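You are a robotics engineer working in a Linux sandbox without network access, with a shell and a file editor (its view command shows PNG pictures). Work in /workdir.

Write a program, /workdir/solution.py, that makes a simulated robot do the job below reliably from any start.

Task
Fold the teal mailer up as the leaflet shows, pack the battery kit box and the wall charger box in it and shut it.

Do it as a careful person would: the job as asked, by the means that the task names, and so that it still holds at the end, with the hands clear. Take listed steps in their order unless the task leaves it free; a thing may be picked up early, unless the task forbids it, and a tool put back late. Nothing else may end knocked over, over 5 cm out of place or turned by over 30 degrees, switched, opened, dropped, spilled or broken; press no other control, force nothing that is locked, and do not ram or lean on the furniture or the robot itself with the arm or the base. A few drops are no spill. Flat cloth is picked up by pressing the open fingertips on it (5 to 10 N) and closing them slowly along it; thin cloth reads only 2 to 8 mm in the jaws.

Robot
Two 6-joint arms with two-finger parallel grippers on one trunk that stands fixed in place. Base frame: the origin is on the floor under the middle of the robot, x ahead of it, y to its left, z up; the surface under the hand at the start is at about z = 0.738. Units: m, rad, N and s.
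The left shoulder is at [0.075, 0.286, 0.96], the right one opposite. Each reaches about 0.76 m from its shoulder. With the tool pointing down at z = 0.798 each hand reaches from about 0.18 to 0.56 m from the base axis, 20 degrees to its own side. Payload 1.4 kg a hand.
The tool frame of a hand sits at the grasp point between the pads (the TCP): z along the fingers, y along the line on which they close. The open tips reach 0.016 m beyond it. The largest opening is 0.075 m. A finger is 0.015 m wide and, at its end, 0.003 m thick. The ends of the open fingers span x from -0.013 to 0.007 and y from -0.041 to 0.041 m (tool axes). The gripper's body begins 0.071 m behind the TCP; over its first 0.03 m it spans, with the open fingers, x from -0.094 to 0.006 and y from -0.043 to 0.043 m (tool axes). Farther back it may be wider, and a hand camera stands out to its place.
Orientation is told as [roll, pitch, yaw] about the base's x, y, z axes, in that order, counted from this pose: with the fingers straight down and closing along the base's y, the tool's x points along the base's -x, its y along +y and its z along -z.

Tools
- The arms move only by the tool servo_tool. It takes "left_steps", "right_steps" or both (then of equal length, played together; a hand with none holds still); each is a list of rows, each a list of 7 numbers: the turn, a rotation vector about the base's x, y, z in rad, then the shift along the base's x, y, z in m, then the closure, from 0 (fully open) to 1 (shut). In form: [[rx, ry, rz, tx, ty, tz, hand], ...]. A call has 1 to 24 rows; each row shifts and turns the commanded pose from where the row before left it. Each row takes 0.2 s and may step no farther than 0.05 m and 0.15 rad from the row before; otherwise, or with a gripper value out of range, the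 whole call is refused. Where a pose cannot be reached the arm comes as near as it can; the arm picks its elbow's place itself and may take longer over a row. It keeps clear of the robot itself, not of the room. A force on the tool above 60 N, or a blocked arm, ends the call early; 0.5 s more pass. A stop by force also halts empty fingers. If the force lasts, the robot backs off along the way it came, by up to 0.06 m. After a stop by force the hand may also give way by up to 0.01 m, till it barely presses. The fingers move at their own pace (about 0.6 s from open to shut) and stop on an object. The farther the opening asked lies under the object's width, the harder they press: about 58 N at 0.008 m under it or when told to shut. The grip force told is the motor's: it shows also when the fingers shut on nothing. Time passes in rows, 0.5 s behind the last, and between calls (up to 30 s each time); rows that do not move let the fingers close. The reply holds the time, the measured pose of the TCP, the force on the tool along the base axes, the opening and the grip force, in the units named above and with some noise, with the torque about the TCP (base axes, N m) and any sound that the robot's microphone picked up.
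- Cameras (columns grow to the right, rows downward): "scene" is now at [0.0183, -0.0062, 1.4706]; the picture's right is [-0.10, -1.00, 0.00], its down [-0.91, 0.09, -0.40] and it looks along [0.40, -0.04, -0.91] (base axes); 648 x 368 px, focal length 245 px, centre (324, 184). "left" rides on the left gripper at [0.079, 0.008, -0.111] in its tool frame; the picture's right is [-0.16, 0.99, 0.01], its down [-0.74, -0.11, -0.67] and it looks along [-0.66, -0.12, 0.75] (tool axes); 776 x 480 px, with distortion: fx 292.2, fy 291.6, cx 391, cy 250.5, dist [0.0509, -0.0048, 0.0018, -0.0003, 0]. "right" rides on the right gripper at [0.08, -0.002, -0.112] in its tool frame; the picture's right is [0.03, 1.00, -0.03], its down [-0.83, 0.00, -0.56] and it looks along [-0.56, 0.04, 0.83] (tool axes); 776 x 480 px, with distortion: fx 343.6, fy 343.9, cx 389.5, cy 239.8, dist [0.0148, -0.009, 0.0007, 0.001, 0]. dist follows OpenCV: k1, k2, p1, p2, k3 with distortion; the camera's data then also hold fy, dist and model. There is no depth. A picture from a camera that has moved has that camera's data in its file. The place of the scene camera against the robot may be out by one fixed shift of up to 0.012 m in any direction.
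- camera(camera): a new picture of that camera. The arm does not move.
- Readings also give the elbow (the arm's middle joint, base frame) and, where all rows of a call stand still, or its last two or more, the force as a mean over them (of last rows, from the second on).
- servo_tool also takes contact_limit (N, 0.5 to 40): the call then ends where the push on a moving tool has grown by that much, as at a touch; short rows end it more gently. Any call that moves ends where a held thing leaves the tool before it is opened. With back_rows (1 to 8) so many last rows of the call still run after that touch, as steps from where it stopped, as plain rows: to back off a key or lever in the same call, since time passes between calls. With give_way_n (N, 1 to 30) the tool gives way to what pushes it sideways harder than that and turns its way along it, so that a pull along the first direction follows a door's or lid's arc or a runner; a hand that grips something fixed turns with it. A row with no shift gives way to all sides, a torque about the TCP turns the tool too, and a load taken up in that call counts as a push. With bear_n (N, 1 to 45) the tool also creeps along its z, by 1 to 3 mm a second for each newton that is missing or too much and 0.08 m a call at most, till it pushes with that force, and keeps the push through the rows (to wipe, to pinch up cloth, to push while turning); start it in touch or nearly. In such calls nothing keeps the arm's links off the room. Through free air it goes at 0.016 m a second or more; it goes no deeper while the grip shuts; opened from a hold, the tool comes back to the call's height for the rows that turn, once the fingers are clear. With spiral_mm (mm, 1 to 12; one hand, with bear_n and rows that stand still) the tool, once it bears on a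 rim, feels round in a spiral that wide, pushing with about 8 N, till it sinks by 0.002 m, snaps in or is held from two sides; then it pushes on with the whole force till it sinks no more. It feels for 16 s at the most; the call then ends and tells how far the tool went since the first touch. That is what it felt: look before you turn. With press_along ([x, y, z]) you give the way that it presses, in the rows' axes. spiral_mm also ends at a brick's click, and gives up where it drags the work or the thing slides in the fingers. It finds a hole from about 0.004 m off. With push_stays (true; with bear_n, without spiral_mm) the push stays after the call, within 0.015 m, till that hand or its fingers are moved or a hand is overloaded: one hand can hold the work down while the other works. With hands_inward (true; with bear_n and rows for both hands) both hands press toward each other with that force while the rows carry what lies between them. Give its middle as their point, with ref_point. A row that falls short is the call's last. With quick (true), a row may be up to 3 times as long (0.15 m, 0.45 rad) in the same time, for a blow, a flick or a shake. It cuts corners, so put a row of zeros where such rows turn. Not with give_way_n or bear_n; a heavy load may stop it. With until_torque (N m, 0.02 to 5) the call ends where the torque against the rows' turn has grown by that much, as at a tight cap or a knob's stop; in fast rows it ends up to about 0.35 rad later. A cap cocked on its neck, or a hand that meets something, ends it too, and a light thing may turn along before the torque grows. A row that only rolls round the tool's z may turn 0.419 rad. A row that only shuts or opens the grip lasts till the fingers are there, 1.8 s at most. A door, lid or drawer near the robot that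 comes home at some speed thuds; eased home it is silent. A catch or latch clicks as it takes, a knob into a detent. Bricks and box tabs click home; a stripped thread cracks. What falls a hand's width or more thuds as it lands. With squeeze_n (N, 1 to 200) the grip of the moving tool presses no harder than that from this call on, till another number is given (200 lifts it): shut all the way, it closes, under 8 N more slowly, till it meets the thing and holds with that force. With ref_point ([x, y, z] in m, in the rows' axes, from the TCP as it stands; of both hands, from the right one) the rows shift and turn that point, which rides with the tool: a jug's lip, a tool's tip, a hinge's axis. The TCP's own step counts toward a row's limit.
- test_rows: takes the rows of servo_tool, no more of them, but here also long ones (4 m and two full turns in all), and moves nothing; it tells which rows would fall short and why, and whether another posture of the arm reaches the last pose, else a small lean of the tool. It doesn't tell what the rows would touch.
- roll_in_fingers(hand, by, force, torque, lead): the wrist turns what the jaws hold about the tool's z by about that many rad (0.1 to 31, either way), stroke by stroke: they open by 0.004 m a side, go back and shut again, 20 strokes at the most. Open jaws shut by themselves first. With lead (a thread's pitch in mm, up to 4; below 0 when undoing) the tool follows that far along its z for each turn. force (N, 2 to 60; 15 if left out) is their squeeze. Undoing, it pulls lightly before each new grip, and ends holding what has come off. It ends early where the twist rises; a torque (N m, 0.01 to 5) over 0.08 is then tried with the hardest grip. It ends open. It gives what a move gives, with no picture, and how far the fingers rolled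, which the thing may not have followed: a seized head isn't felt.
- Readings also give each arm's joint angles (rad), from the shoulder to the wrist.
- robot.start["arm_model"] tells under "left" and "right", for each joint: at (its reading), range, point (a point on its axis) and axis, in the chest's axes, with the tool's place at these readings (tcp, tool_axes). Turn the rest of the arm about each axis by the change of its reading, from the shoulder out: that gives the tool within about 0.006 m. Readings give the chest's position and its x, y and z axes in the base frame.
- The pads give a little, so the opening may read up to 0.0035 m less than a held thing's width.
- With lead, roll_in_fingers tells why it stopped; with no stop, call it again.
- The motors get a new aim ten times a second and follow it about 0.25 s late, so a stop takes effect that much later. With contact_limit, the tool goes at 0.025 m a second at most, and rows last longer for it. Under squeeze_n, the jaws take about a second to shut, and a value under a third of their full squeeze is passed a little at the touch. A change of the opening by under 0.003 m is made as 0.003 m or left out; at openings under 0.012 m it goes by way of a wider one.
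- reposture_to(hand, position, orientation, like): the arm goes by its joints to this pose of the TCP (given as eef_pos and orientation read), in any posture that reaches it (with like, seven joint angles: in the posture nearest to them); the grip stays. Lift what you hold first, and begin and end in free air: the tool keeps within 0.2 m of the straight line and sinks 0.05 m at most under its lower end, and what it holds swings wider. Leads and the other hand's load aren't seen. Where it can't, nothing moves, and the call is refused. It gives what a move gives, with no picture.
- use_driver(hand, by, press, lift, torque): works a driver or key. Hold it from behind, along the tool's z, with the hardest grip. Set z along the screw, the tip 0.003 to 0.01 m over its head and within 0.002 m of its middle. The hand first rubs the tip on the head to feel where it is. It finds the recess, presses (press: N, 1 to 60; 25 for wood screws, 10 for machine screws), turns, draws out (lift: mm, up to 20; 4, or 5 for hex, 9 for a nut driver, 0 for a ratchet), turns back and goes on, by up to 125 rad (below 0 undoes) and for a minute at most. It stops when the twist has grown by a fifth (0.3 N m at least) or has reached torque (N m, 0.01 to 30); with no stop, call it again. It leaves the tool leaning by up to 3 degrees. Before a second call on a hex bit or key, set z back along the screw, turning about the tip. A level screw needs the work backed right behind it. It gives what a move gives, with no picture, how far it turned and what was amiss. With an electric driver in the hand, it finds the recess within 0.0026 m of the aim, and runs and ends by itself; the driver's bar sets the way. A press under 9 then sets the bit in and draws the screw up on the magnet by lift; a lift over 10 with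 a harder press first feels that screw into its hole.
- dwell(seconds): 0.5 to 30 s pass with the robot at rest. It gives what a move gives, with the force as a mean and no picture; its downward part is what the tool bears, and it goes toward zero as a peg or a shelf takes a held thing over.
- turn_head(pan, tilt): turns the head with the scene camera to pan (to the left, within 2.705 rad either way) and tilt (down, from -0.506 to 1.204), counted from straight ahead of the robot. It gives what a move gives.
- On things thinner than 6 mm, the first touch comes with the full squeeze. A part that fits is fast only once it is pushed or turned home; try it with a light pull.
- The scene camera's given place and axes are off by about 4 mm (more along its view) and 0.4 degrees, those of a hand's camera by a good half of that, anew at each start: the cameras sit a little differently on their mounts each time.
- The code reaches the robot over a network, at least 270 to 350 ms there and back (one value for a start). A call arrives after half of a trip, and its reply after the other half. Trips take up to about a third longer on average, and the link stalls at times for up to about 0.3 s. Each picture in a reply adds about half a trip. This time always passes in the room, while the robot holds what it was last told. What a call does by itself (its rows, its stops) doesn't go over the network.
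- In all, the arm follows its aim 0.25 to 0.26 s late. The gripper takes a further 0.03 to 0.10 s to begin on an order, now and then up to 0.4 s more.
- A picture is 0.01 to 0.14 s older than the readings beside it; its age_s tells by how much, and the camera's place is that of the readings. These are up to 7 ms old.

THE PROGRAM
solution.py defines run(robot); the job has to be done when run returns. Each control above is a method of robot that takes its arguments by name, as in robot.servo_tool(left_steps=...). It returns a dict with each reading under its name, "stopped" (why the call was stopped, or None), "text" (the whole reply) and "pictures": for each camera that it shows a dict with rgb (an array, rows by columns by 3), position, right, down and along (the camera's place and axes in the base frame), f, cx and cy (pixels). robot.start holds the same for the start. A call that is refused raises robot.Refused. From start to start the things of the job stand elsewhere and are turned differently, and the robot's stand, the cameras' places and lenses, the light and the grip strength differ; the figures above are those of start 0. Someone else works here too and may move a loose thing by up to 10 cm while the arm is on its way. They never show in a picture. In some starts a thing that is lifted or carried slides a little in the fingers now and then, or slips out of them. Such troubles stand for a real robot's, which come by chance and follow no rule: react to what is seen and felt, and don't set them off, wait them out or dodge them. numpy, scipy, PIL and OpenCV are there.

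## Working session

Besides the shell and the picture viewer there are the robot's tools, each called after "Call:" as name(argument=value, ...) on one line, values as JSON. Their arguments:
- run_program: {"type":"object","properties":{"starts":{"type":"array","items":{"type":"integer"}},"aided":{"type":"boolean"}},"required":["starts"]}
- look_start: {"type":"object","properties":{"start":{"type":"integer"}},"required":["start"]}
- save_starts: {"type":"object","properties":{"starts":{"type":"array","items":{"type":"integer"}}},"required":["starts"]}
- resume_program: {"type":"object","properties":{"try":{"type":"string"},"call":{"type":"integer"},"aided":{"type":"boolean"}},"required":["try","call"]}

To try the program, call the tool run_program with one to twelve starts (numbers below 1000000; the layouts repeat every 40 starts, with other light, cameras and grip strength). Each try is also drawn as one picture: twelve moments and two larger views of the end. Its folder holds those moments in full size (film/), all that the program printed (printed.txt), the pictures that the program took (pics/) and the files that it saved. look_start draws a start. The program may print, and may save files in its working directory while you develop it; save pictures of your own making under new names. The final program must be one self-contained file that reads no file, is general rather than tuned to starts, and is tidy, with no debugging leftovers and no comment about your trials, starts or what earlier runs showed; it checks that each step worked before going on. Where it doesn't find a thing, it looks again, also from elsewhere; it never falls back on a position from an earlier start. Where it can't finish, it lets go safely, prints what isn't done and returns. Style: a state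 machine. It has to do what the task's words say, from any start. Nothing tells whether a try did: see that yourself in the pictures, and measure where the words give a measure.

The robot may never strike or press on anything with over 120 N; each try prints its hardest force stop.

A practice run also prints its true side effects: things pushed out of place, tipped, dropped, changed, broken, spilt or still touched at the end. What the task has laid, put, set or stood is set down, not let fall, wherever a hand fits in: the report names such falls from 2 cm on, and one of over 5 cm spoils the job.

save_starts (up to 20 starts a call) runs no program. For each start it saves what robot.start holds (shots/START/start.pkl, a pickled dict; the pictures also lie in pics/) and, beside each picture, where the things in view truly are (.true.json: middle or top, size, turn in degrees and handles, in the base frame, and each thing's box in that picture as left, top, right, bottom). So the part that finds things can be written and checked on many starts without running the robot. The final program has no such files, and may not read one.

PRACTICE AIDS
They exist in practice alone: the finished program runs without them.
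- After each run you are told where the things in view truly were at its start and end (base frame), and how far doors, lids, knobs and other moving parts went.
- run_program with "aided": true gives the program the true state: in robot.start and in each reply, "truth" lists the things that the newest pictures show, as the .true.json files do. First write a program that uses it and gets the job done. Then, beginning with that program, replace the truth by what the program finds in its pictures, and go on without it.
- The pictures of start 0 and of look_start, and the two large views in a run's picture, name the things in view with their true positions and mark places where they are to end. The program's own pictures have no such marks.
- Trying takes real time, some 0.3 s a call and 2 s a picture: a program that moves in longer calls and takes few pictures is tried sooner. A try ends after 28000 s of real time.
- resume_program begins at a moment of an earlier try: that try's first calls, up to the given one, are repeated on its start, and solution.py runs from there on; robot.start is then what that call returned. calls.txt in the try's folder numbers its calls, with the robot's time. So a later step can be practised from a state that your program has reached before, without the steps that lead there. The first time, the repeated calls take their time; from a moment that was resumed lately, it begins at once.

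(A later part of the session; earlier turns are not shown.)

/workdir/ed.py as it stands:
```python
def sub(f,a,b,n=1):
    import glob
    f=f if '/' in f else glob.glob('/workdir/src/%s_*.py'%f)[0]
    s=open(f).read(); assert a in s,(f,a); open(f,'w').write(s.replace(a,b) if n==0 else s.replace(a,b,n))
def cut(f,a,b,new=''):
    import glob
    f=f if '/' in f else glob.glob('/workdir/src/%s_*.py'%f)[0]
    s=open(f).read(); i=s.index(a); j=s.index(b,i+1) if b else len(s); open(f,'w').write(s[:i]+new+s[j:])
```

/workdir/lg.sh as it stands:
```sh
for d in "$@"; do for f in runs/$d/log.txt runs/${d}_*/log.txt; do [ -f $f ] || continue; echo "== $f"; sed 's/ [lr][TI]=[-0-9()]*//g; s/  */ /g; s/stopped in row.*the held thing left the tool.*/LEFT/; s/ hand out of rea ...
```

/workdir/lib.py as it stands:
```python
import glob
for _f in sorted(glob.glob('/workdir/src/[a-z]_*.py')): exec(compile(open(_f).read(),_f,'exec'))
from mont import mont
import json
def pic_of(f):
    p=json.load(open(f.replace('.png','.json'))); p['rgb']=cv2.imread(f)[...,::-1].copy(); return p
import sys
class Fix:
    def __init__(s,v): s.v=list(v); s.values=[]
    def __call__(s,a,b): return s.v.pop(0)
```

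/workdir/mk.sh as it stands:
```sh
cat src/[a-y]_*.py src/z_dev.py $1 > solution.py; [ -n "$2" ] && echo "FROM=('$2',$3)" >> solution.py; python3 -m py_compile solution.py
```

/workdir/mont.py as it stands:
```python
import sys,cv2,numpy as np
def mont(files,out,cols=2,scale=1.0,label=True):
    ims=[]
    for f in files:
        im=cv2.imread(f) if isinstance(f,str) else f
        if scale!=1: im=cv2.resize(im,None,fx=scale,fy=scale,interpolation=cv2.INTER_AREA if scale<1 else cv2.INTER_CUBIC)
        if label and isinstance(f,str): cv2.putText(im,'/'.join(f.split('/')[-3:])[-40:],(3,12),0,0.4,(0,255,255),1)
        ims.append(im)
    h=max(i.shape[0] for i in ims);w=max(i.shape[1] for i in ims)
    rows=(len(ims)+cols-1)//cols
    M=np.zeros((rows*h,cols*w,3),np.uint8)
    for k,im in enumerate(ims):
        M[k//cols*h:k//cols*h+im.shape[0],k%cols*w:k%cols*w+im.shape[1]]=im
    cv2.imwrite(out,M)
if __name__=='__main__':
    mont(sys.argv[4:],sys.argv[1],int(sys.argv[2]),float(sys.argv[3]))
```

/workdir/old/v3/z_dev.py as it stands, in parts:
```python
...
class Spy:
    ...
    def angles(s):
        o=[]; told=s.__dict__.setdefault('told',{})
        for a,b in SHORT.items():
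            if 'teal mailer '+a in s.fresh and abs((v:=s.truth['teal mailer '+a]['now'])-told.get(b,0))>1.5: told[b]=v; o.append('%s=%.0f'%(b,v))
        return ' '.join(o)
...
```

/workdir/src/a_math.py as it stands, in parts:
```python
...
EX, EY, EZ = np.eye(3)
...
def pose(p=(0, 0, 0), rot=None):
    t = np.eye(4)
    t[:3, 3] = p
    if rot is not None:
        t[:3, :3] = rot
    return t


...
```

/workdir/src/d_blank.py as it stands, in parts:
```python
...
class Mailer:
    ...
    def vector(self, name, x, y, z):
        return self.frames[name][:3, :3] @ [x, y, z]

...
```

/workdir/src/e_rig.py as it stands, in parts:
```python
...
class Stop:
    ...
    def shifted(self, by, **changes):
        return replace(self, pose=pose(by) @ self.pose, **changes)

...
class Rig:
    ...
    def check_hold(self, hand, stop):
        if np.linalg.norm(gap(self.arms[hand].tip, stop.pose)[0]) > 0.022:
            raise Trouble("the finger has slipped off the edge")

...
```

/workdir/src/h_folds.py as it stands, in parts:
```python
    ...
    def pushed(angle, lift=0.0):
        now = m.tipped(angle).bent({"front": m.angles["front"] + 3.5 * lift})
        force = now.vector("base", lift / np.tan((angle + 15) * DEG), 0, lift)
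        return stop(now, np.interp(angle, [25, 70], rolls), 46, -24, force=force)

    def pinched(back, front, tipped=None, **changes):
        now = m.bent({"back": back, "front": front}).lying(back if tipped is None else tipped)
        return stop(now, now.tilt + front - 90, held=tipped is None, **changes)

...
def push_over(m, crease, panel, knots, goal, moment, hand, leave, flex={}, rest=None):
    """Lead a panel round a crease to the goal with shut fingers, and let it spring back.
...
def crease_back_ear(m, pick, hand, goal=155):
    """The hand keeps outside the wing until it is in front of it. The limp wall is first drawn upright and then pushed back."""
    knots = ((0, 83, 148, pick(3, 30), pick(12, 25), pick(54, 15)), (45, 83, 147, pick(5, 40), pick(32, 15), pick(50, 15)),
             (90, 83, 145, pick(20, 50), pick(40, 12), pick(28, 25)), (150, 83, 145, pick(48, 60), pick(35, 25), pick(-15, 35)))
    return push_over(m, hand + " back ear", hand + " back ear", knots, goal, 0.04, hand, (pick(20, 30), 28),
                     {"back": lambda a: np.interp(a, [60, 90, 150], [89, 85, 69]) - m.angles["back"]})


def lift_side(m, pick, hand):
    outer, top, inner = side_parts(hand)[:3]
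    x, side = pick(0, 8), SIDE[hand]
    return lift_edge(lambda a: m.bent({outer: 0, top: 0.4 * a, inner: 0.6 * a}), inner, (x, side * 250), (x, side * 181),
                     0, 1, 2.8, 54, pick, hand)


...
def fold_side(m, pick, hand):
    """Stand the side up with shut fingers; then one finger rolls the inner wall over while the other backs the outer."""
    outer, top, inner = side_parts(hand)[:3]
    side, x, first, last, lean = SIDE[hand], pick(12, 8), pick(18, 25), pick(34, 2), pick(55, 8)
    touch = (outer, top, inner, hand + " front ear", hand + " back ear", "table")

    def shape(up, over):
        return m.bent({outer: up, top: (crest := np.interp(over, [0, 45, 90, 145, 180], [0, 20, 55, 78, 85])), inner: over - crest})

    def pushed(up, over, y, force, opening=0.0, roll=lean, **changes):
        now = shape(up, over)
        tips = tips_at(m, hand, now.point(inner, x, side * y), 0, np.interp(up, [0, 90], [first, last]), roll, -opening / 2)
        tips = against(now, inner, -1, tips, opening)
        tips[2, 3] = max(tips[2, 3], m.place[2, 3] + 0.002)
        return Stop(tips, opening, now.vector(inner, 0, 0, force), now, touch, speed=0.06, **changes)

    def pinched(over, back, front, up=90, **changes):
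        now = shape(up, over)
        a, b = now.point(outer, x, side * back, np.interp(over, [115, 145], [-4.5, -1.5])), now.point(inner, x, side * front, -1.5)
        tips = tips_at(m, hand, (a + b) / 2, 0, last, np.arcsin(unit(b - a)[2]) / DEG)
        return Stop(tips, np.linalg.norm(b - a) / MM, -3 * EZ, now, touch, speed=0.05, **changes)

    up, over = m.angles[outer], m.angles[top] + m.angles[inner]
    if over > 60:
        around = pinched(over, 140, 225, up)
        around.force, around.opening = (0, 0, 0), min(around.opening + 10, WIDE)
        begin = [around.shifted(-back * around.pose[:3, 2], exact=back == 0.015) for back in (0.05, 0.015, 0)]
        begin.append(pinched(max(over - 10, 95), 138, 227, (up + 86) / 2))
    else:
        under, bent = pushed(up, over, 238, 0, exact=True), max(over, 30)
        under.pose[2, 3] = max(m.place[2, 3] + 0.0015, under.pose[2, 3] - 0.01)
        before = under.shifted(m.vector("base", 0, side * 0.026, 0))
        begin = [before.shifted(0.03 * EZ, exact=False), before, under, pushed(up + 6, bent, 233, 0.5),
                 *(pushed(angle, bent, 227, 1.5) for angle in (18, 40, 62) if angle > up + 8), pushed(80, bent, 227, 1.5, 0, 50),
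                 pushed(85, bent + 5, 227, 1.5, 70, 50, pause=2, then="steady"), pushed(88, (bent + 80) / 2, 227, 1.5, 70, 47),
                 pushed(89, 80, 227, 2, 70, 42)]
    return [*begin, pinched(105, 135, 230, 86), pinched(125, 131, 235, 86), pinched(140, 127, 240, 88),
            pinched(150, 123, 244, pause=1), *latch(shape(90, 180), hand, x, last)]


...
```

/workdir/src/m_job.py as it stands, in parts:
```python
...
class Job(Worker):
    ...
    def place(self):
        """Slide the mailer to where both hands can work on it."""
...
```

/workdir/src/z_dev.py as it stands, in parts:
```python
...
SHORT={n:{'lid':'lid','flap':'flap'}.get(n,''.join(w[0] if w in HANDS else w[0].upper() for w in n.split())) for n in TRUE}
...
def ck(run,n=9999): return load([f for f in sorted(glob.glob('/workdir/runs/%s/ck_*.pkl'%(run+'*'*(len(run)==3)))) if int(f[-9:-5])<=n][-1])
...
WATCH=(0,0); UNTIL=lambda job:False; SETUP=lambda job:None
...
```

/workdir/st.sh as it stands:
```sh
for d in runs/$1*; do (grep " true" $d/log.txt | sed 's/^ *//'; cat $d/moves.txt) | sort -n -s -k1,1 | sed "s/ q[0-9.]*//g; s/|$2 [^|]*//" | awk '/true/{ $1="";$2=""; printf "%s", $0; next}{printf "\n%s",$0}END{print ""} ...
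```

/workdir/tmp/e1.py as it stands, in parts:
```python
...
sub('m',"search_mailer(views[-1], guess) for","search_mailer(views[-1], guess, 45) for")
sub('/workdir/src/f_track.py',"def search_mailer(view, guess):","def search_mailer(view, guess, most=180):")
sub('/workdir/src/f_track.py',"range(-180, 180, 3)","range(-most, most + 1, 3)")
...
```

```bash
cd /workdir && python3 - <<'E'
from ed import *
cut('h','    knots = ((0, 83, 148','def lift_side','''    turns = (0, -2, 8, 59), (45, -15, 17, 62), (88, -15, 47, 17), (150, 52, 27, -42)
    knots = [(angle, 109, 152, pick(heading, 25), pick(tilt, 10), pick(roll, 12)) for angle, heading, tilt, roll in turns]
    return push_over(m, hand + " back ear", hand + " back ear", knots, goal, 0.04, hand, (pick(15, 20), 28),
                     {"back": lambda a: np.interp(a, [60, 90, 150], [82, 78, 68]) - m.angles["back"]})


''')
E
cat src/f_track.py
```

```text
# ---------------------------------------------------------------- following the mailer in pictures

def mailer_edges(step=6 * MM):
    """Points along the outlines of all panels, once for each face: panel, point, outward normal, face, is it cut?"""
    flat, found = Mailer(np.eye(4)), []
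    for k, (name, panel) in enumerate(PANELS.items()):
        joined = [j for j, other in enumerate(NAMES) if PANELS[other].parent == name or panel.parent == other]
        for a, b, normal in zip(panel.corners, np.roll(panel.corners, -1, 0), panel.normals):
            count = int(np.linalg.norm(b - a) / step)
            for point in a + np.outer((np.arange(count) + 0.5) / max(count, 1), b - a):
                cut = flat.locate(np.array([point + 0.5 * MM * normal]))[0][joined].min() > 0
                found += [(k, point, normal, face, cut) for face in (1, -1)]
    return [np.array(column) for column in zip(*found)]


def lineage(name):
    return [name, *lineage(PANELS[name].parent)] if name else []


EDGES = mailer_edges()
HANGS_ON = np.array([[crease in lineage(name) for crease in NAMES[1:]] for name in NAMES])


class Outline:
    """The points of a picture at which a mailer's teal should end, each with the direction in which it ends."""

    def __init__(self, view, camera, mailer, crease=None):
        chosen = HANGS_ON[EDGES[0], NAMES.index(crease) - 1] if crease else slice(None)
        panel, point, normal, face, cut = (column[chosen] for column in EDGES)
        eye, turn = camera[:3, 3], mailer.stack[panel, :3, :3]
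        point = np.einsum("nij,nj->ni", turn, point) + mailer.stack[panel, :3, 3]
        out, up = np.einsum("nij,nj->ni", turn, normal), turn[:, :, 2] * face[:, None]
        face_seen, rim_seen = dot(up, eye - point) > HALF_CARD, cut & (dot(out, eye - point) > 0)
        side = unit(cross(cross(out, up), eye - point))
        side *= np.sign(np.where(face_seen, dot(side, out), -dot(side, up)))[:, None]
        point = point + HALF_CARD * np.where(cut[:, None], up, side)
        pixel = (point - eye) @ camera[:3, 2] / view.focal[0]
        uv = view.project(point, camera)
        use = np.flatnonzero((face_seen | rim_seen) & (pixel > 1e-4) & view.shows(uv))
        inner, outer = (mailer.hits(eye, point[use] + way * pixel[use, None] * side[use]) for way in (-3, 3))
        ends = np.isinf(outer).all(0) | (rim_seen & (np.abs(dot(side, up)) * HALF_CARD > 0.35 * pixel))[use]
        ends &= np.isfinite(inner).any(0)
        nearest = np.minimum(inner, outer)
        nearest[panel[use], np.arange(len(use))] = np.inf
        use = use[ends & (nearest.min(0) > -0.002)]
        self.view, self.panel, self.point, self.pixel, self.uv = view, panel[use], point[use], pixel[use], uv[use]
        flow = np.stack([view.project(self.point + MM * axis, camera) - self.uv for axis in np.eye(3)], -1) / MM
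        self.across = unit(np.einsum("nij,nj->ni", flow, cross(out, up)[use]))[:, ::-1] * [-1, 1]
        self.across *= np.sign(dot(np.einsum("nij,nj->ni", flow, side[use]), self.across))[:, None]
        slope = np.einsum("ni,nij->nj", self.across, flow)
        pivots = np.array([apply(mailer.frames[name], PANELS[name].crease) for name in NAMES[1:]])
        axes = np.array([mailer.vector(name, *PANELS[name].axis) for name in NAMES[1:]])
        # How far each point moves across the outline with the mailer's pose and creases, and with the camera's pose.
        self.by_mailer = np.c_[slope, cross(self.point - mailer.hinge, slope) @ mailer.level,
                               dot(cross(self.point[:, None] - pivots, slope[:, None]), axes) * HANGS_ON[self.panel]]
        self.by_camera = -np.c_[slope @ camera[:3, :3], cross(self.point - eye, slope) @ camera[:3, :3]]

    def match(self, reach):
        """How far across, up to about reach pixels, the teal does end, and how clearly (0 to 1)."""
        if not len(self.uv):
            return np.zeros(0), np.zeros(0)
        view, reach = self.view, np.broadcast_to(reach, len(self.uv))[:, None]
        steps = np.arange(-np.ceil(reach.max()) - 2, np.ceil(reach.max()) + 2.1, 0.5)
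        line, steps = self.uv[:, None] + steps[:, None] * self.across[:, None], steps[4:-4]
        chroma, teal = sample(view.chroma, line), sample(view.teal, line)
        beyond = np.minimum(teal[:, 8:], teal[:, 5:-3])
        clear = np.clip((teal[:, :-8] - beyond - 0.06) / 0.12, 0, 1) * (teal[:, :-8] > 0.2)
        clear *= (np.abs(steps) <= reach) & view.shows(line[:, 8:])
        drop = (chroma[:, 3:-5] - chroma[:, 5:-3]) * clear
        best = (np.sqrt(np.maximum(drop, 0)) * np.exp(-0.3 * (steps / np.maximum(reach, 4)) ** 2)).argmax(1)
        near = np.clip(best[:, None] + np.arange(-3, 4), 0, len(steps) - 1)
        peak = np.take_along_axis(drop, near, 1)
        peak = np.maximum(peak - 0.5 * peak.max(1, keepdims=True), 1e-6)
        return (peak * steps[near]).sum(1) / peak.sum(1), clear[np.arange(len(best)), best]


def spread(shift, turn, crease, height=0.0005, tilt=0.002):
    """How far a guess of the mailer may be off: in place (m), in turn about its axes (rad) and at each crease (degrees)."""
    return np.r_[shift, shift, height, min(tilt, 0.002), tilt, turn, np.broadcast_to(crease, len(NAMES) - 1) * DEG]


class Sighting:
    """The mailer and the poses of the cameras, fitted to some pictures."""

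    def __init__(self, views, guess, doubt):
        self.views, self.mailer = views, guess
        self.cameras = [view.pose for view in views]
        prior = block_diag(np.diag(doubt ** 2), *(view.cov for view in views))
        self.slots = [slice(len(doubt) + 6 * k, len(doubt) + 6 * k + 6) for k in range(len(views))]
        x, stiffness = np.zeros(len(prior)), np.linalg.inv(prior)
        for share in (2.5, 1.5, 1, 0.6, 0.3, 0.15, 0, 0):
            outlines, slopes = self.outlines(), []
            for outline, slot in zip(outlines, self.slots):
                slopes.append(np.zeros((len(outline.uv), len(x))))
                slopes[-1][:, :len(doubt)], slopes[-1][:, slot] = outline.by_mailer, outline.by_camera
            reaches = [np.clip(share * np.sqrt(dot(slope @ prior, slope)), 2.5 + MM / outline.pixel, 70)
                       for slope, outline in zip(slopes, outlines)]
            found, clear = np.hstack([outline.match(reach) for outline, reach in zip(outlines, reaches)])
            noise = np.hypot(0.5, 0.6 * MM / np.concatenate([outline.pixel for outline in outlines]))
            slopes, step = np.vstack(slopes), np.zeros(len(x))
            for wide in (1, 0.5, 0.25, 0.15, 0.15):
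                scale = np.maximum(noise, wide * np.concatenate(reaches))
                weight = clear / (1 + ((found - slopes @ step) / scale) ** 2 / 2) ** 2 / (2 * scale) ** 2
                self.cov = np.linalg.inv(slopes.T @ (slopes * weight[:, None]) + stiffness)
                step = self.cov @ (slopes.T @ (weight * found) - stiffness @ x)
            x += step
            moved = pose(guess.hinge + x[:3], rotv(guess.level @ x[3:6])) @ pose(-guess.hinge)
            self.mailer = Mailer(moved @ guess.place, {name: guess.angles[name] + by / DEG for name, by in zip(NAMES[1:], x[6:])})
            self.cameras = [view.pose @ pose(x[slot][:3], rotv(x[slot][3:])) for view, slot in zip(views, self.slots)]
        self.fits = clear * (np.abs(found - slopes @ step) < 2.5 * noise)
        self.panels = np.concatenate([outline.panel for outline in outlines])
        self.counts = [part.sum() for part in np.split(self.fits, np.cumsum([len(o.uv) for o in outlines])[:-1])]
        self.score = (self.fits - 0.5).sum() - 0.5 * x @ stiffness @ x

    def outlines(self, mailer=None, crease=None):
        return [Outline(view, camera, mailer or self.mailer, crease) for view, camera in zip(self.views, self.cameras)]

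    def share(self, name=None, unseen=0):
        """The share of a panel's outline, or of all, that the pictures bear out."""
        fits = self.fits[self.panels == NAMES.index(name)] if name else self.fits
        return (fits.sum() + 3 * unseen) / (len(fits) + 3)

    def best_angle(self, crease):
        """The angle of one crease at which what hangs on it matches the pictures best."""
        def score(angle):
            total = 0
            for outline in self.outlines(self.mailer.bent({crease: angle}), crease):
                reach = 1.5 + 2.5 * DEG * np.abs(outline.by_mailer[:, 5 + NAMES.index(crease)])
                total += (outline.match(reach)[1] - 0.5).sum()
            return total - 0.03 * abs(angle - self.mailer.angles[crease])

        return max(range(-30 if "ear" in crease else 0, 135, 5), key=score)


def search_mailer(view, guess, most=180):
    """The guess shifted and turned on the table to where its outline best matches the teal in the picture."""
    half, z = 72, guess.place[2, 3]
    teal = (view.from_above(view.teal, z) > 0.15).astype(np.float32)

    def matched(mailer):
        outline, kernel = Outline(view, view.pose, mailer), np.zeros((2 * half + 1, 2 * half + 1), np.float32)
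        for offset, sign in ((-3.5, 1), (-8, 1), (3.5, -2)):
            spots = view.on_level(outline.uv + offset * outline.across, z) - mailer.place[:3, 3]
            np.add.at(kernel, tuple(np.clip(np.round(spots[:, :2] / CELL), -half, half).astype(int).T + half), sign)
        _, score, _, (j, i) = cv2.minMaxLoc(cv2.matchTemplate(teal, kernel, cv2.TM_CCORR))
        return score / (len(outline.uv) + 1), Mailer(pose([*GRID[i + half, j + half], z], mailer.place[:3, :3]), mailer.angles)

    return max((matched(guess.turned(turn * DEG)) for turn in range(-most, most + 1, 3)), key=lambda found: found[0])[1]
```

```bash
cd /workdir && python3 - <<'E'
from ed import *
sub('/workdir/src/f_track.py','range(-30 if "ear" in crease else 0, 135, 5)','range(-75 if crease.endswith(("ear", "wing")) else 0, 135, 5)')
E
cat > exp/w2.py <<'E'
MOST=1; STEP=True; WATCH=(492,600,'scene'); UNTIL=lambda job: job.rig.robot.n>500
E
sh mk.sh exp/w2.py 111_start41 492; awk '$1>=492 && $1<=510' runs/111_start41/moves.txt | sed 's/|l [^|]*//' | cut -c1-100
```

```text
495 
497 |r 4,-261,6 e-8.1,0.7,-1.8 F-3,-0,1 p0,0,0 w0.0 q2.00
501 |r 11,-235,9 e-1.4,1.2,1.0 F-0,-0,2 p0,0,0 w0.0 q1.99
504 |r 14,-113,93 e1.5,4.9,5.0 F-1,0,3 p0,1,-1 w70.0 q2.23
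509 |r 15,-108,8 e2.9,-2.7,-3.7 F-2,-1,3 p0,0,-3 w2.2 q1.59
```

Call:
resume_program(try="111_start41", call=492, aided=true)

```text
start 41: the program ran to its end; ended at 1232 s after 44 calls; force stops 0; side effects: post box is still touched; post box right front ear is still touched; post box right back ear is still touched; post box right inner is still touched; picture: runs/113_start41/film.png
truly, at the start (base frame, m): teal mailer middle [0.413, 0.207, 0.74], turned -132.0 degrees; battery kit box middle [0.57, -0.133, 0.747], turned -131.0 degrees; teal mailer inside top [0.415, 0.204, 0.741], turned -132.0 degrees; wall charger box middle [0.423, -0.131, 0.752], turned 73.0 degrees; lens ring middle [0.45, -0.443, 0.753], turned -104.0 degrees; lens ring middle [0.461, -0.397, 0.753], turned -104.0 degrees; loudspeaker middle [0.503, -0.46, 0.755], turned -104.0 degrees; sim reader middle [0.515, -0.408, 0.755], turned -104.0 degrees; camera module middle [0.475, -0.338, 0.755], turned -104.0 degrees; teal mailer right front ear middle [0.248, 0.173, 0.74], turned to -0.0 degrees (shut 90.0, open 0.0); teal mailer right outer wall middle [0.317, 0.1, 0.74], turned to 0.0 degrees (shut 90.0, open 0.0); parts carrier middle [0.533, -0.389, 0.746], turned -104.0 degrees; vibration motor middle [0.528, -0.353, 0.755], turned -104.0 degrees; charging coil middle [0.572, -0.492, 0.753], turned -104.0 degrees; teal mailer right wall top middle [0.292, 0.072, 0.74], turned to 0.0 degrees (shut 90.0, open 0.0); camera module middle [0.486, -0.292, 0.755], turned -104.0 degrees
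truly, at the end (base frame, m): teal mailer middle [0.415, 0.122, 0.74], turned -91.0 degrees; battery kit box middle [0.343, -0.336, 0.747], turned 89.0 degrees; teal mailer inside top [0.419, 0.122, 0.741], turned -91.0 degrees; wall charger box middle [0.279, -0.213, 0.752], turned -61.0 degrees; teal mailer right back ear middle [0.452, 0.016, 0.774], turned to 89.9 degrees (shut 90.0, open 0.0); teal mailer right outer wall middle [0.413, -0.021, 0.746], turned to 10.5 degrees (shut 90.0, open 0.0); teal mailer right front ear middle [0.376, 0.017, 0.774], turned to 90.0 degrees (shut 90.0, open 0.0); teal mailer right inner wall middle [0.413, -0.031, 0.772], turned to 126.3 degrees (shut 90.0, open 0.0); teal mailer left inner wall middle [0.416, 0.223, 0.774], turned to 87.1 degrees (shut 90.0, open 0.0); teal mailer front wall middle [0.347, 0.123, 0.774], turned to 87.7 degrees (shut 90.0, open 0.0); teal mailer left front ear middle [0.379, 0.227, 0.774], turned to 89.6 degrees (shut 90.0, open 0.0); teal mailer left outer wall middle [0.417, 0.23, 0.774], turned to 89.6 degrees (shut 90.0, open 0.0); teal mailer right wall top middle [0.412, -0.058, 0.754], turned to 13.8 degrees (shut 90.0, open 0.0); teal mailer left wall top middle [0.416, 0.227, 0.808], turned to 92.3 degrees (shut 90.0, open 0.0); teal mailer left back ear middle [0.455, 0.226, 0.774], turned to 89.6 degrees (shut 90.0, open 0.0); teal mailer back wall middle [0.483, 0.121, 0.774], turned to 87.3 degrees (shut 90.0, open 0.0)
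truly, parts that move: teal mailer right front ear turns from 90 (shut) to 0 (open) degrees: -0 at the start, -16.6 to 157.4 on the way, 90 at the end; teal mailer right outer wall turns from 90 (shut) to 0 (open) degrees: 0 at the start, -2.4 to 53.6 on the way, 10.5 at the end; teal mailer right wall top turns from 90 (shut) to 0 (open) degrees: 0 at the start, -0.4 to 25.9 on the way, 13.8 at the end; teal mailer left front ear turns from 90 (shut) to 0 (open) degrees: -0 at the start, -16.6 to 157.5 on the way, 89.6 at the end; teal mailer front wall turns from 90 (shut) to 0 (open) degrees: 0 at the start, 0 to 142.8 on the way, 87.7 at the end; teal mailer back wall turns from 90 (shut) to 0 (open) degrees: -0 at the start, -0 to 151.2 on the way, 87.3 at the end; teal mailer left outer wall turns from 90 (shut) to 0 (open) degrees: 0 at the start, -0.7 to 90.4 on the way, 89.6 at the end; teal mailer right back ear turns from 90 (shut) to 0 (open) degrees: 0 at the start, -40.8 to 159.4 on the way, 89.9 at the end
```

```bash
cd /workdir && sed -n 2p runs/113_start41/log.txt; sh st.sh 113 l | cut -c1-150 | head -18; grep -n "saw" runs/111_start41/log.txt | awk '$2>=400 && $2<=495' | cut -c1-150; python3 - <<'E'
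from lib import *
m=ck('111_start41',492).mailer; print({SHORT[k]:round(v,1) for k,v in m.angles.items()})
fs=sorted(glob.glob('runs/113_start41/pics/*_scene.png')); print(len(fs))
ims=[cv2.resize(cv2.imread(f)[140:290,290:450],None,fx=2.6,fy=2.6,interpolation=cv2.INTER_CUBIC) for f in fs[4:12]]
cv2.imwrite('/workdir/tmp/a.png',np.vstack([np.hstack(ims[:4]),np.hstack(ims[4:])]))
E
```

```text
492 PLAN fold_side r[12,12,34,50] l[-14,34,36,25,4] B5@19 10s
500 |r 10,-262,10 e-1.1,0.7,2.0 F-1,1,2 p0,0,0 w0.0  @481,121,740/-1 rT=1 rI=31
505 |r 11,-236,8 e-1.1,0.1,-0.2 F3,-0,-1 p0,0,0 w0.0  @481,121,740/-1 rT=1 rI=31
507 |r 13,-227,34 e0.8,1.1,2.2 F2,-0,-1 p-0,0,0 w0.0  @481,121,740/-1 rT=2 rI=33
509 |r 12,-211,56 e0.0,2.3,4.4 F3,-2,-2 p-0,1,1 w0.0  @481,121,740/-1 rO=9 rT=5 rI=44
511 |r 10,-181,91 e-1.5,3.2,2.6 F4,-1,-2 p-0,1,1 w0.0  @481,121,740/-1 rO=29 rI=51
513 |r 10,-143,111 e-1.6,2.6,0.8 F2,-1,-2 p0,1,-0 w0.0  @481,121,740/-1 rO=37 rI=67
515 |r 9,-110,115 e-2.4,-0.3,-1.7 F-2,-3,2 p0,1,-1 w0.0  @481,121,740/-1 rO=54 rI=69
517 |r 12,-113,91 e-0.3,5.1,3.3 F-1,1,3 p0,1,-1 w69.7  @481,121,740/-1 rO=11 rI=120
521 |r 11,-101,78 e-0.5,-0.8,-0.4 F-2,-1,2 p0,1,-1 w70.0  rO=15 rI=135
523 |r 12,-95,57 e0.3,-5.6,-5.1 F-2,-1,3 p0,0,-2 w69.7  @481,121,740/-1 rO=13 rI=153
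525 |r 13,-94,39 e0.8,-5.5,-6.8 F-2,-0,4 p0,0,-3 w66.7  @481,121,740/-1 rO=10 rT=21 rI=154
527 |r 12,-94,28 e0.5,-5.7,-6.6 F-1,-1,3 p0,0,-3 w56.1  @481,121,740/-1 rO=11 rT=24 rI=154
529 |r 13,-94,19 e0.8,-6.3,-5.6 F-2,-2,4 p0,0,-3 w46.6  @481,121,740/-1 rO=11 rT=26 rI=154
531 |r 13,-97,14 e1.1,-7.4,-3.3 F-3,-2,5 p0,0,-3 w39.6  @481,121,740/-1 rO=6 rT=26 rI=154
533 |r 14,-108,11 e2.2,-2.8,-0.9 F-3,-2,6 p0,0,-3 w19.6  @481,121,740/-1 rO=4 rT=26 rI=154
535 |r 14,-108,11 e2.2,-3.1,-0.8 F-4,-3,5 p0,0,-3 w2.2  @481,121,740/-1 rFE=90 rBE=90 rO=10 rT=14 rI=126
38: 402 saw 0.88   rFE=85 2s
40: 418 saw 0.89   lT=6 lI=11(16) 1s
42: 436 saw 0.89   rI=8(12) 1s
44: 448 saw 0.86   B=88 0s
46: 464 saw 0.85   rT=10(1) rI=16(31) 0s
49: 492 saw 0.83   F=89 lO=87 lT=70(92) lI=55(87) rI=16(31) 1s
{'F': np.float64(88.6), 'B': np.float64(87.9), 'lid': np.float64(0.5), 'flap': np.float64(0.6), 'lFE': 90, 'lBE': 90, 'lW': np.float64(0.6), 'lO': 90, 'lT': 90, 'lI': 90, 'rFE': np.float64(85.2), 'rBE': np.float64(82.9), 'rW': np.float64(0.6), 'rO': np.float64(0.4), 'rT': np.float64(10.5), 'rI': np.float64(15.9)}
20
```

View /workdir/tmp/a.png

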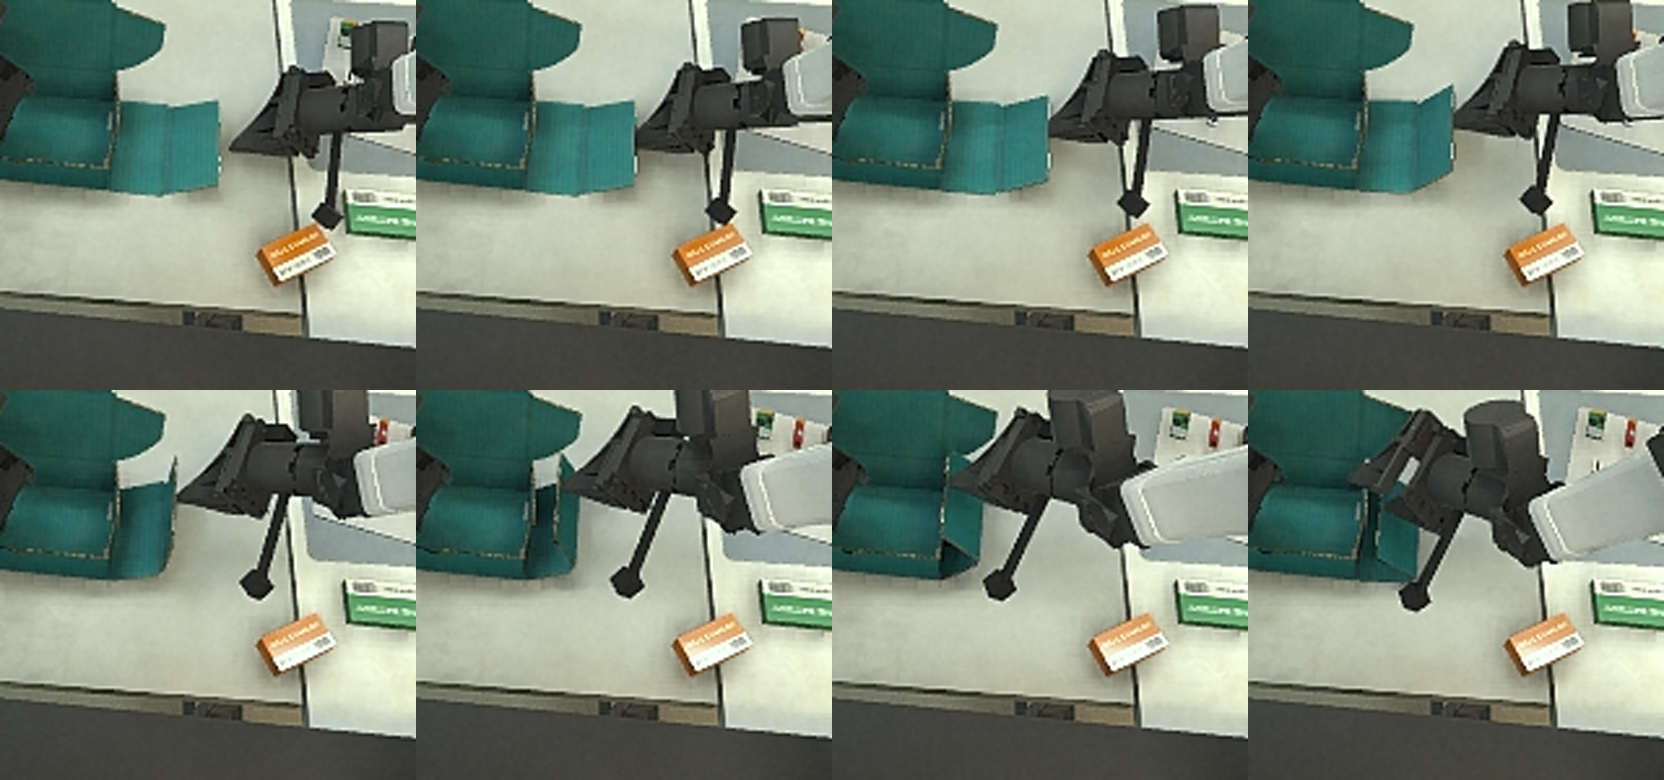

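```bash
cd /workdir && python3 - <<'E'
from ed import *
cut('h','''        under, bent = pushed(up, over, 238''','''    return [*begin, pinched(105''','''        under, bent = pushed(up, over, 238, 0, exact=True), max(over, 40)
        under.pose[2, 3] = max(m.place[2, 3] + 0.0015, under.pose[2, 3] - 0.01)
        before = under.shifted(m.vector("base", 0, side * 0.026, 0))
        begin = [before.shifted(0.03 * EZ, exact=False), before, under, pushed(up + 6, bent - 8, 229, 0.5),
                 *(pushed(angle, bent, y, 2) for angle, y in ((18, 212), (40, 201), (62, 200)) if angle > up + 8),
                 pushed(82, bent, 200, 2, 0, 50), pushed(84, bent + 4, 213, 2, 38, 50),
                 pushed(87, (bent + 70) / 2, 227, 2, 70, 48, pause=1), pushed(89, 80, 227, 2, 70, 42)]
''')
sub('h','"""Stand the side up with shut fingers; then','"""Stand the side up with shut fingers near its top; then')
E
sh mk.sh exp/w2.py 111_start41 492
```

```text
(no output)
```

Call:
resume_program(try="111_start41", call=492, aided=true)

```text
start 41: the program ran to its end; ended at 1229 s after 43 calls; force stops 0; side effects: post box is still touched; post box right back ear is still touched; post box lid is still touched; picture: runs/114_start41/film.png
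truly, at the start (base frame, m): teal mailer middle [0.413, 0.207, 0.74], turned -132.0 degrees; battery kit box middle [0.57, -0.133, 0.747], turned -131.0 degrees; teal mailer inside top [0.415, 0.204, 0.741], turned -132.0 degrees; wall charger box middle [0.423, -0.131, 0.752], turned 73.0 degrees; lens ring middle [0.45, -0.443, 0.753], turned -104.0 degrees; lens ring middle [0.461, -0.397, 0.753], turned -104.0 degrees; loudspeaker middle [0.503, -0.46, 0.755], turned -104.0 degrees; sim reader middle [0.515, -0.408, 0.755], turned -104.0 degrees; camera module middle [0.475, -0.338, 0.755], turned -104.0 degrees; teal mailer right front ear middle [0.248, 0.173, 0.74], turned to -0.0 degrees (shut 90.0, open 0.0); teal mailer right outer wall middle [0.317, 0.1, 0.74], turned to 0.0 degrees (shut 90.0, open 0.0); parts carrier middle [0.533, -0.389, 0.746], turned -104.0 degrees; vibration motor middle [0.528, -0.353, 0.755], turned -104.0 degrees; charging coil middle [0.572, -0.492, 0.753], turned -104.0 degrees; teal mailer right wall top middle [0.292, 0.072, 0.74], turned to 0.0 degrees (shut 90.0, open 0.0); camera module middle [0.486, -0.292, 0.755], turned -104.0 degrees
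truly, at the end (base frame, m): teal mailer middle [0.415, 0.122, 0.74], turned -91.0 degrees; battery kit box middle [0.343, -0.336, 0.747], turned 89.0 degrees; teal mailer inside top [0.419, 0.122, 0.741], turned -91.0 degrees; wall charger box middle [0.279, -0.213, 0.752], turned -61.0 degrees; teal mailer right back ear middle [0.474, 0.046, 0.773], turned to 167.1 degrees (shut 90.0, open 0.0); teal mailer left inner wall middle [0.417, 0.223, 0.774], turned to 87.4 degrees (shut 90.0, open 0.0); teal mailer front wall middle [0.349, 0.123, 0.774], turned to 89.9 degrees (shut 90.0, open 0.0); teal mailer left front ear middle [0.38, 0.227, 0.773], turned to 89.6 degrees (shut 90.0, open 0.0); teal mailer left outer wall middle [0.417, 0.23, 0.774], turned to 89.6 degrees (shut 90.0, open 0.0); teal mailer back wall middle [0.482, 0.121, 0.774], turned to 90.3 degrees (shut 90.0, open 0.0); teal mailer left wall top middle [0.417, 0.227, 0.808], turned to 92.0 degrees (shut 90.0, open 0.0); teal mailer left back ear middle [0.453, 0.227, 0.773], turned to 89.6 degrees (shut 90.0, open 0.0); teal mailer right lid wing middle [0.485, -0.002, 0.874], turned to -1.5 degrees (shut 90.0, open 0.0); teal mailer right front ear middle [0.377, 0.02, 0.773], turned to 95.4 degrees (shut 90.0, open 0.0); teal mailer right outer wall middle [0.414, -0.016, 0.757], turned to 30.8 degrees (shut 90.0, open 0.0); teal mailer lid middle [0.486, 0.121, 0.873], turned to -4.1 degrees (shut 90.0, open 0.0)
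truly, parts that move: teal mailer right front ear turns from 90 (shut) to 0 (open) degrees: -0 at the start, -0 to 163.6 on the way, 95.4 at the end; teal mailer right outer wall turns from 90 (shut) to 0 (open) degrees: 0 at the start, 0 to 61.1 on the way, 30.8 at the end; teal mailer right wall top turns from 90 (shut) to 0 (open) degrees: 0 at the start, 0 to 12.7 on the way, 8.7 at the end; teal mailer right lid wing turns from 90 (shut) to 0 (open) degrees: 1.3 at the start, -2.6 to 1.3 on the way, -1.5 at the end; teal mailer left lid wing turns from 90 (shut) to 0 (open) degrees: 1.1 at the start, 1.1 to 1.1 on the way, 1.1 at the end; teal mailer tuck flap turns from 90 (shut) to 0 (open) degrees: 0.1 at the start, 0.1 to 0.1 on the way, 0.1 at the end; teal mailer left wall top turns from 90 (shut) to 0 (open) degrees: 92.4 at the start, 92 to 92.4 on the way, 92 at the end; teal mailer lid turns from 90 (shut) to 0 (open) degrees: 0.7 at the start, -4.3 to 0.7 on the way, -4.1 at the end
```

```bash
cd /workdir && grep -v true runs/114_start41/log.txt; sh st.sh 114 l | cut -c1-150 | head -18 | sed 's/@[^ ]*//'
```

```text
resumed /workdir/runs/111_start41/ck_0492_.pkl
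492 PLAN fold_side r[12,12,34,50] l[-14,34,36,25,4] B5@19 9s
In state sides: the side wall has slipped from the fingers
END recover 535 real 82 cpu 12
500 |r 4,-262,7 e-7.8,0.2,-0.9 F-3,1,2 p0,0,0 w0.0   rT=1 rI=31
505 |r 10,-237,8 e-2.1,-0.7,-0.4 F1,-0,2 p0,0,0 w0.0   rT=1 rI=31
508 |r 14,-224,32 e2.3,1.1,2.2 F3,-1,-3 p-0,0,0 w0.0   rT=2 rI=34
510 |r 12,-196,51 e0.4,2.7,4.7 F2,-2,-1 p0,2,1 w0.0   rO=8 rI=57
512 |r 14,-169,70 e1.5,2.4,3.5 F3,-2,-1 p0,2,0 w0.0   rO=18 rI=77
514 |r 14,-141,85 e1.6,1.8,1.0 F2,-1,-1 p0,2,-0 w0.0  rO=34 rI=86
516 |r 13,-112,90 e1.1,0.3,-0.7 F2,0,0 p0,2,-1 w0.0  rO=54 rI=89
518 |r 14,-109,89 e1.5,2.6,2.5 F-0,-1,3 p-0,2,-1 w38.3  rO=41 rI=110
520 |r 14,-93,101 e1.7,8.2,22.5 F-8,-10,13 p0,1,-2 w69.1  rFE=116 rBE=116 rO=48 rI=110
522 |r 14,-75,100 e2.1,13.7,37.5 F-15,-15,22 p0,0,-2 w68.9  rFE=159 rBE=159 rO=60 rI=109
524 |r 13,-74,92 e1.4,14.7,46.0 F-19,-19,29 p0,0,-3 w64.9  rFE=164 rBE=164 rO=61 rI=109
526 |r 27,-62,89 e15.2,25.4,54.2 F-14,-11,24 p0,0,-3 w54.8  rFE=164 rBE=162 rO=61 rI=109
528 |r 44,-55,72 e32.1,33.4,47.8 F-3,-2,12 p0,0,-3 w46.2   B=91 lid=-4 rFE=96 rBE=151 rW=-3 rO=31 rI=109
530 |r 48,-55,66 e36.3,35.3,49.4 F-3,-2,12 p0,0,-3 w39.4   lid=-4 rFE=95 rBE=160 rO=31
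532 |r 51,-64,62 e38.7,40.6,50.0 F-3,-1,11 p0,0,-3 w19.6   lid=-4 rFE=95 rBE=163 rO=31
534 |r 51,-71,60 e39.1,33.8,47.8 F-2,-1,11 p0,0,-3 w0.0   lid=-4 rFE=95 rBE=167 rO=31
```

```bash
cd /workdir && python3 - <<'E'
from ed import *
cut('h','''        under, bent = pushed(up, over, 238''','''    return [*begin, pinched(105''','''        under = pushed(up, over, 238, 0, exact=True)
        under.pose[2, 3] = max(m.place[2, 3] + 0.0015, under.pose[2, 3] - 0.01)
        before = under.shifted(m.vector("base", 0, side * 0.026, 0))
        begin = [before.shifted(0.03 * EZ, exact=False), before, under, pushed(0, 44, 228, 1),
                 pushed(0, 55, 200, 3, then="steady"), *(pushed(angle, 52, 201, 3) for angle in (20, 42, 64)),
                 pushed(83, 50, 202, 3, 0, 50), pushed(85, 52, 213, 2, 38, 50),
                 pushed(87, 62, 227, 2, 70, 48, then="check_hold"), pushed(89, 80, 227, 2, 70, 42)]
''')
sub('e','"the finger has slipped off the edge"','"the finger has slipped off the card"')
E
sh mk.sh exp/w2.py 111_start41 492
```

```text
(no output)
```

Call:
resume_program(try="111_start41", call=492, aided=true)

```text
start 41: the program ran to its end; ended at 1286 s after 84 calls; force stops 0; side effects: none; picture: runs/115_start41/film.png
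truly, at the start (base frame, m): teal mailer middle [0.413, 0.207, 0.74], turned -132.0 degrees; battery kit box middle [0.57, -0.133, 0.747], turned -131.0 degrees; teal mailer inside top [0.415, 0.204, 0.741], turned -132.0 degrees; wall charger box middle [0.423, -0.131, 0.752], turned 73.0 degrees; lens ring middle [0.45, -0.443, 0.753], turned -104.0 degrees; lens ring middle [0.461, -0.397, 0.753], turned -104.0 degrees; loudspeaker middle [0.503, -0.46, 0.755], turned -104.0 degrees; sim reader middle [0.515, -0.408, 0.755], turned -104.0 degrees; camera module middle [0.475, -0.338, 0.755], turned -104.0 degrees; teal mailer right front ear middle [0.248, 0.173, 0.74], turned to -0.0 degrees (shut 90.0, open 0.0); teal mailer right outer wall middle [0.317, 0.1, 0.74], turned to 0.0 degrees (shut 90.0, open 0.0); parts carrier middle [0.533, -0.389, 0.746], turned -104.0 degrees; vibration motor middle [0.528, -0.353, 0.755], turned -104.0 degrees; charging coil middle [0.572, -0.492, 0.753], turned -104.0 degrees; teal mailer right wall top middle [0.292, 0.072, 0.74], turned to 0.0 degrees (shut 90.0, open 0.0); camera module middle [0.486, -0.292, 0.755], turned -104.0 degrees
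truly, at the end (base frame, m): teal mailer middle [0.416, 0.123, 0.74], turned -90.0 degrees; battery kit box middle [0.343, -0.336, 0.747], turned 89.0 degrees; teal mailer inside top [0.42, 0.123, 0.741], turned -90.0 degrees; wall charger box middle [0.279, -0.213, 0.752], turned -61.0 degrees; teal mailer right lid wing middle [0.483, 0.0, 0.875], turned to 1.3 degrees (shut 90.0, open 0.0); teal mailer left lid wing middle [0.484, 0.246, 0.875], turned to 1.1 degrees (shut 90.0, open 0.0); teal mailer tuck flap middle [0.485, 0.123, 0.969], turned to 0.1 degrees (shut 90.0, open 0.0); teal mailer right wall top middle [0.416, 0.018, 0.808], turned to 93.1 degrees (shut 90.0, open 0.0); teal mailer left wall top middle [0.416, 0.228, 0.808], turned to 92.1 degrees (shut 90.0, open 0.0); teal mailer lid middle [0.484, 0.123, 0.874], turned to 0.6 degrees (shut 90.0, open 0.0); teal mailer right outer wall middle [0.416, 0.014, 0.774], turned to 89.6 degrees (shut 90.0, open 0.0); teal mailer right inner wall middle [0.416, 0.021, 0.774], turned to 86.3 degrees (shut 90.0, open 0.0); teal mailer right front ear middle [0.379, 0.018, 0.773], turned to 89.6 degrees (shut 90.0, open 0.0); teal mailer left outer wall middle [0.416, 0.231, 0.774], turned to 89.6 degrees (shut 90.0, open 0.0); teal mailer right back ear middle [0.453, 0.018, 0.773], turned to 89.6 degrees (shut 90.0, open 0.0); teal mailer left inner wall middle [0.416, 0.224, 0.774], turned to 87.3 degrees (shut 90.0, open 0.0)
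truly, parts that move: teal mailer right front ear turns from 90 (shut) to 0 (open) degrees: -0 at the start, -0 to 92.1 on the way, 89.6 at the end; teal mailer right outer wall turns from 90 (shut) to 0 (open) degrees: 0 at the start, 0 to 90.4 on the way, 89.6 at the end; teal mailer right wall top turns from 90 (shut) to 0 (open) degrees: 0 at the start, 0 to 94.3 on the way, 93.1 at the end; teal mailer right lid wing turns from 90 (shut) to 0 (open) degrees: 1.3 at the start, 1.3 to 1.3 on the way, 1.3 at the end; teal mailer left lid wing turns from 90 (shut) to 0 (open) degrees: 1.1 at the start, 1.1 to 1.1 on the way, 1.1 at the end; teal mailer tuck flap turns from 90 (shut) to 0 (open) degrees: 0.1 at the start, 0.1 to 0.1 on the way, 0.1 at the end; teal mailer left wall top turns from 90 (shut) to 0 (open) degrees: 92.4 at the start, 92.1 to 92.4 on the way, 92.1 at the end; teal mailer lid turns from 90 (shut) to 0 (open) degrees: 0.7 at the start, 0.6 to 0.7 on the way, 0.6 at the end
```

```bash
cd /workdir && grep -v true runs/115_start41/log.txt; sh st.sh 115 l | cut -c1-150 | head -18 | sed 's/@[^ ]*//'
```

```text
resumed /workdir/runs/111_start41/ck_0492_.pkl
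492 PLAN fold_side r[12,22,34,50]M4@4 O3@2 l[-14,34,36,25,4] B5@20 10s
   [553] heard: click, click
 576 saw 0.72   rBE=83(90) rO=90 rT=85(93) rI=95(86) 1s
END clear 576 real 201 cpu 15
500 |r 6,-263,7 e-6.1,-0.2,-0.5 F-2,1,2 p0,0,0 w0.0   rT=1 rI=31
505 |r 11,-236,8 e-1.4,0.6,0.4 F-2,-1,2 p0,0,0 w0.0   rT=1 rI=31
510 |r 16,-219,32 e3.7,2.2,5.1 F1,-1,-2 p-0,1,1 w0.0   rT=3 rI=38
512 |r 12,-193,19 e-0.4,6.9,8.5 F-3,-2,1 p0,2,2 w0.0   rO=5 rT=5 rI=46
517 |r 10,-189,35 e-1.6,-1.5,-8.1 F3,-1,-3 p0,3,1 w0.0   rO=18 rT=4 rI=38
519 |r 10,-173,59 e-1.7,-7.7,-10.3 F0,-3,-1 p0,3,-0 w0.0   rO=38 rT=4 rI=38
521 |r 12,-143,73 e-0.4,-8.1,-12.7 F-1,-3,-1 p-0,3,-1 w0.0   rBE=87 rO=66 rT=2 rI=31
523 |r 11,-112,81 e-0.6,-6.3,-10.4 F-4,-4,3 p-0,2,-2 w0.0  rFE=90 rBE=90 rO=90 rT=2 rI=31
525 |r 13,-121,70 e1.0,-14.9,-13.5 F-3,-6,6 p-0,1,-1 w38.1  rFE=90 rBE=90 rO=90 rI=35
527 |r 16,-108,63 e3.7,-10.7,-11.8 F-3,-2,4 p-0,1,-2 w69.7  rFE=90 rBE=90 rO=90 rT=29 rI=49
529 |r 18,-98,56 e6.0,-9.2,-6.4 F-2,-3,4 p0,0,-2 w69.7   rFE=90 rBE=90 rO=90 rT=34 rI=64
531 |r 19,-100,37 e6.7,-12.0,-9.1 F-1,-2,4 p0,0,-3 w66.9   rFE=90 rBE=90 rO=90 rT=57 rI=72
533 |r 18,-100,25 e6.2,-12.5,-9.8 F-2,-2,4 p0,0,-3 w56.5   rFE=90 rBE=90 rO=89 rT=69 rI=79
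535 |r 16,-99,14 e4.1,-10.8,-10.7 F-1,-2,3 p0,0,-3 w46.9   rFE=89 rBE=89 rO=88 rT=70 rI=87
537 |r 16,-103,11 e4.1,-13.1,-5.9 F-2,-3,5 p0,0,-3 w39.6   rFE=90 rBE=90 rO=90 rT=84 rI=81
539 |r 19,-100,13 e6.8,4.7,0.8 F-1,-2,6 p0,0,-3 w22.2   rFE=90 rBE=90 rO=90 rT=80 rI=88
541 |r 19,-101,13 e6.7,3.8,0.6 F-2,-4,5 p0,0,-3 w20.2   rFE=90 rBE=90 rO=90 rT=76 rI=93
543 |r 19,-103,13 e7.4,2.5,1.0 F-2,-2,5 p0,0,-3 w26.6   rFE=90 rBE=90 rO=89 rT=79 rI=89
```

```bash
cd /workdir && python3 - <<'E'
from ed import *
sub('h','pushed(0, 55, 200, 3, then="steady"), *(pushed(angle, 52, 201, 3) for','pushed(0, 56, 201, 2), *(pushed(angle, 52, 201, 2.5) for')
sub('h','pushed(83, 50, 202, 3, 0, 50)','pushed(83, 50, 202, 2.5, 0, 50)')
E
sh lg.sh 111_start58 | cut -c1-150 | head -48; sh lg.sh 111_start77 | grep -A1 lift_front | cut -c1-150;  awk '$1>=233 && $1<=250' runs/111_start58/moves.txt | cut -c1-140
```

```text
== runs/111_start58/log.txt

 box w 405,-110 138 
 box b 301,-167 106 
 [84] LEFT
!! clear: LEFT > 0.75 F=78
 box w 407,-107 138 was 405,-106 0 > 0.79 F=-1
 [115] LEFT
!! clear: LEFT > 0.81 F=76
 box w 410,-103 140 was 407,-105 0 > 0.80 F=-0
!! clear: the wall charger box has been moved > 0.80 F=77
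 box w 484,-96 140 was 411,-100 -40 > 0.79 F=-0
181 PLAN drag l[40,-2] r[40,4] > 0.88 @337,65/-24.6
233 PLAN lift_front l[83,23] r[106,40,92,-9,2] > 0.88 B=-0
252 PLAN lift_front l[83,23] r[106,42,94,-9,1] > 0.87 B=-0
271 PLAN drag l[30,5] r[49,6] > 0.85 @341,111/-33.2
287 PLAN lift_front l[82,4] r[106,73,100,-12,-1] > 0.86 @345,112/-34.6 B=-1
304 PLAN drag l[30,5] r[96,5] > 0.86 @345,81/-31.4
319 PLAN lift_front l[60,15] r[108,68,70,-9,-10] > 0.86 B=-0
336 PLAN drag l[30,5] r[96,18] > 0.85 @340,89/-34.6
350 PLAN drag l[30,5] r[62,4] > 0.85 @344,111/-34.4
363 PLAN lift_front l[75,3] r[105,63,92,-9,2]
!! walls: the finger has slipped off the edge > 0.81
 box w 359,-503 91 was 361,-495 90 > 0.85
384 PLAN drag l[30,5] r[75,4] > 0.86 @340,117/-31.4
402 PLAN lift_front l[84,6]D5@12 r[106,39,89,-4,2] 12s > 0.85 B=-0
Not done: lift front did not work, so the mailer is not folded, packed and shut.
END done 425 real 800 cpu 109
160 PLAN lift_front l[65,8] r[108,71,102,14,-15] > 0.95 @404,116/9.6 B=0
180 PLAN drag l[30,5] r[30,5] > 0.95
198 PLAN lift_front r[61,15] l[109,36,64,12,21] > 0.95 B=-0
216 PLAN drag l[30,5] r[30,5] > 0.94 @408,56/7.8
234 PLAN lift_front l[55,14] r[111,74,90,13,-8] > 0.95 B=-0
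253 PLAN drag l[30,5] r[30,5] > 0.94 @415,53/-14.5
271 PLAN lift_front l[68,8] r[109,73,87,7,-10] > 0.94 @418,55/-16.0 B=-0
290 PLAN drag l[30,5] r[30,5] > 0.95 @375,56/2.5
308 PLAN lift_front l[59,10] r[103,67,80,12,3] > 0.93 tilt8.5 B=8
327 PLAN drag l[30,5] r[30,5] > 0.93 @406,115/-1.7 tilt6.5
236 |r 103,-45,2 e-2.6,-5.1,-0.8 F-1,-0,28 p0,0,-28 w0.0 q0.71
240 |l -110,77,14 e-3.3,-0.6,0.3 F-0,-0,2 p0,0,0 w75.0 q2.55 |r 103,-44,2 e-2.4,-4.8,-0.7 F-1,-1,30 p0,0,-28 w0.0 q0.71
243 |l -108,79,14 e-2.0,1.4,-1.9 F-6,0,-3 p6,-0,1 w59.5 q2.54 |r 102,-45,1 e-3.5,-5.5,-1.8 F4,0,29 p-3,0,-28 w0.0 q0.71
245 |l -123,77,66 e1.6,-0.3,1.3 F-1,-0,-2 p0,0,0 w59.0 q2.54 |r 104,-44,2 e-2.1,-4.8,-0.5 F-1,0,28 p0,0,-28 w0.0 q0.68
246 |r 110,-35,43 e4.0,4.7,5.1 F-0,1,-2 p0,0,0 w0.0 q0.66
```

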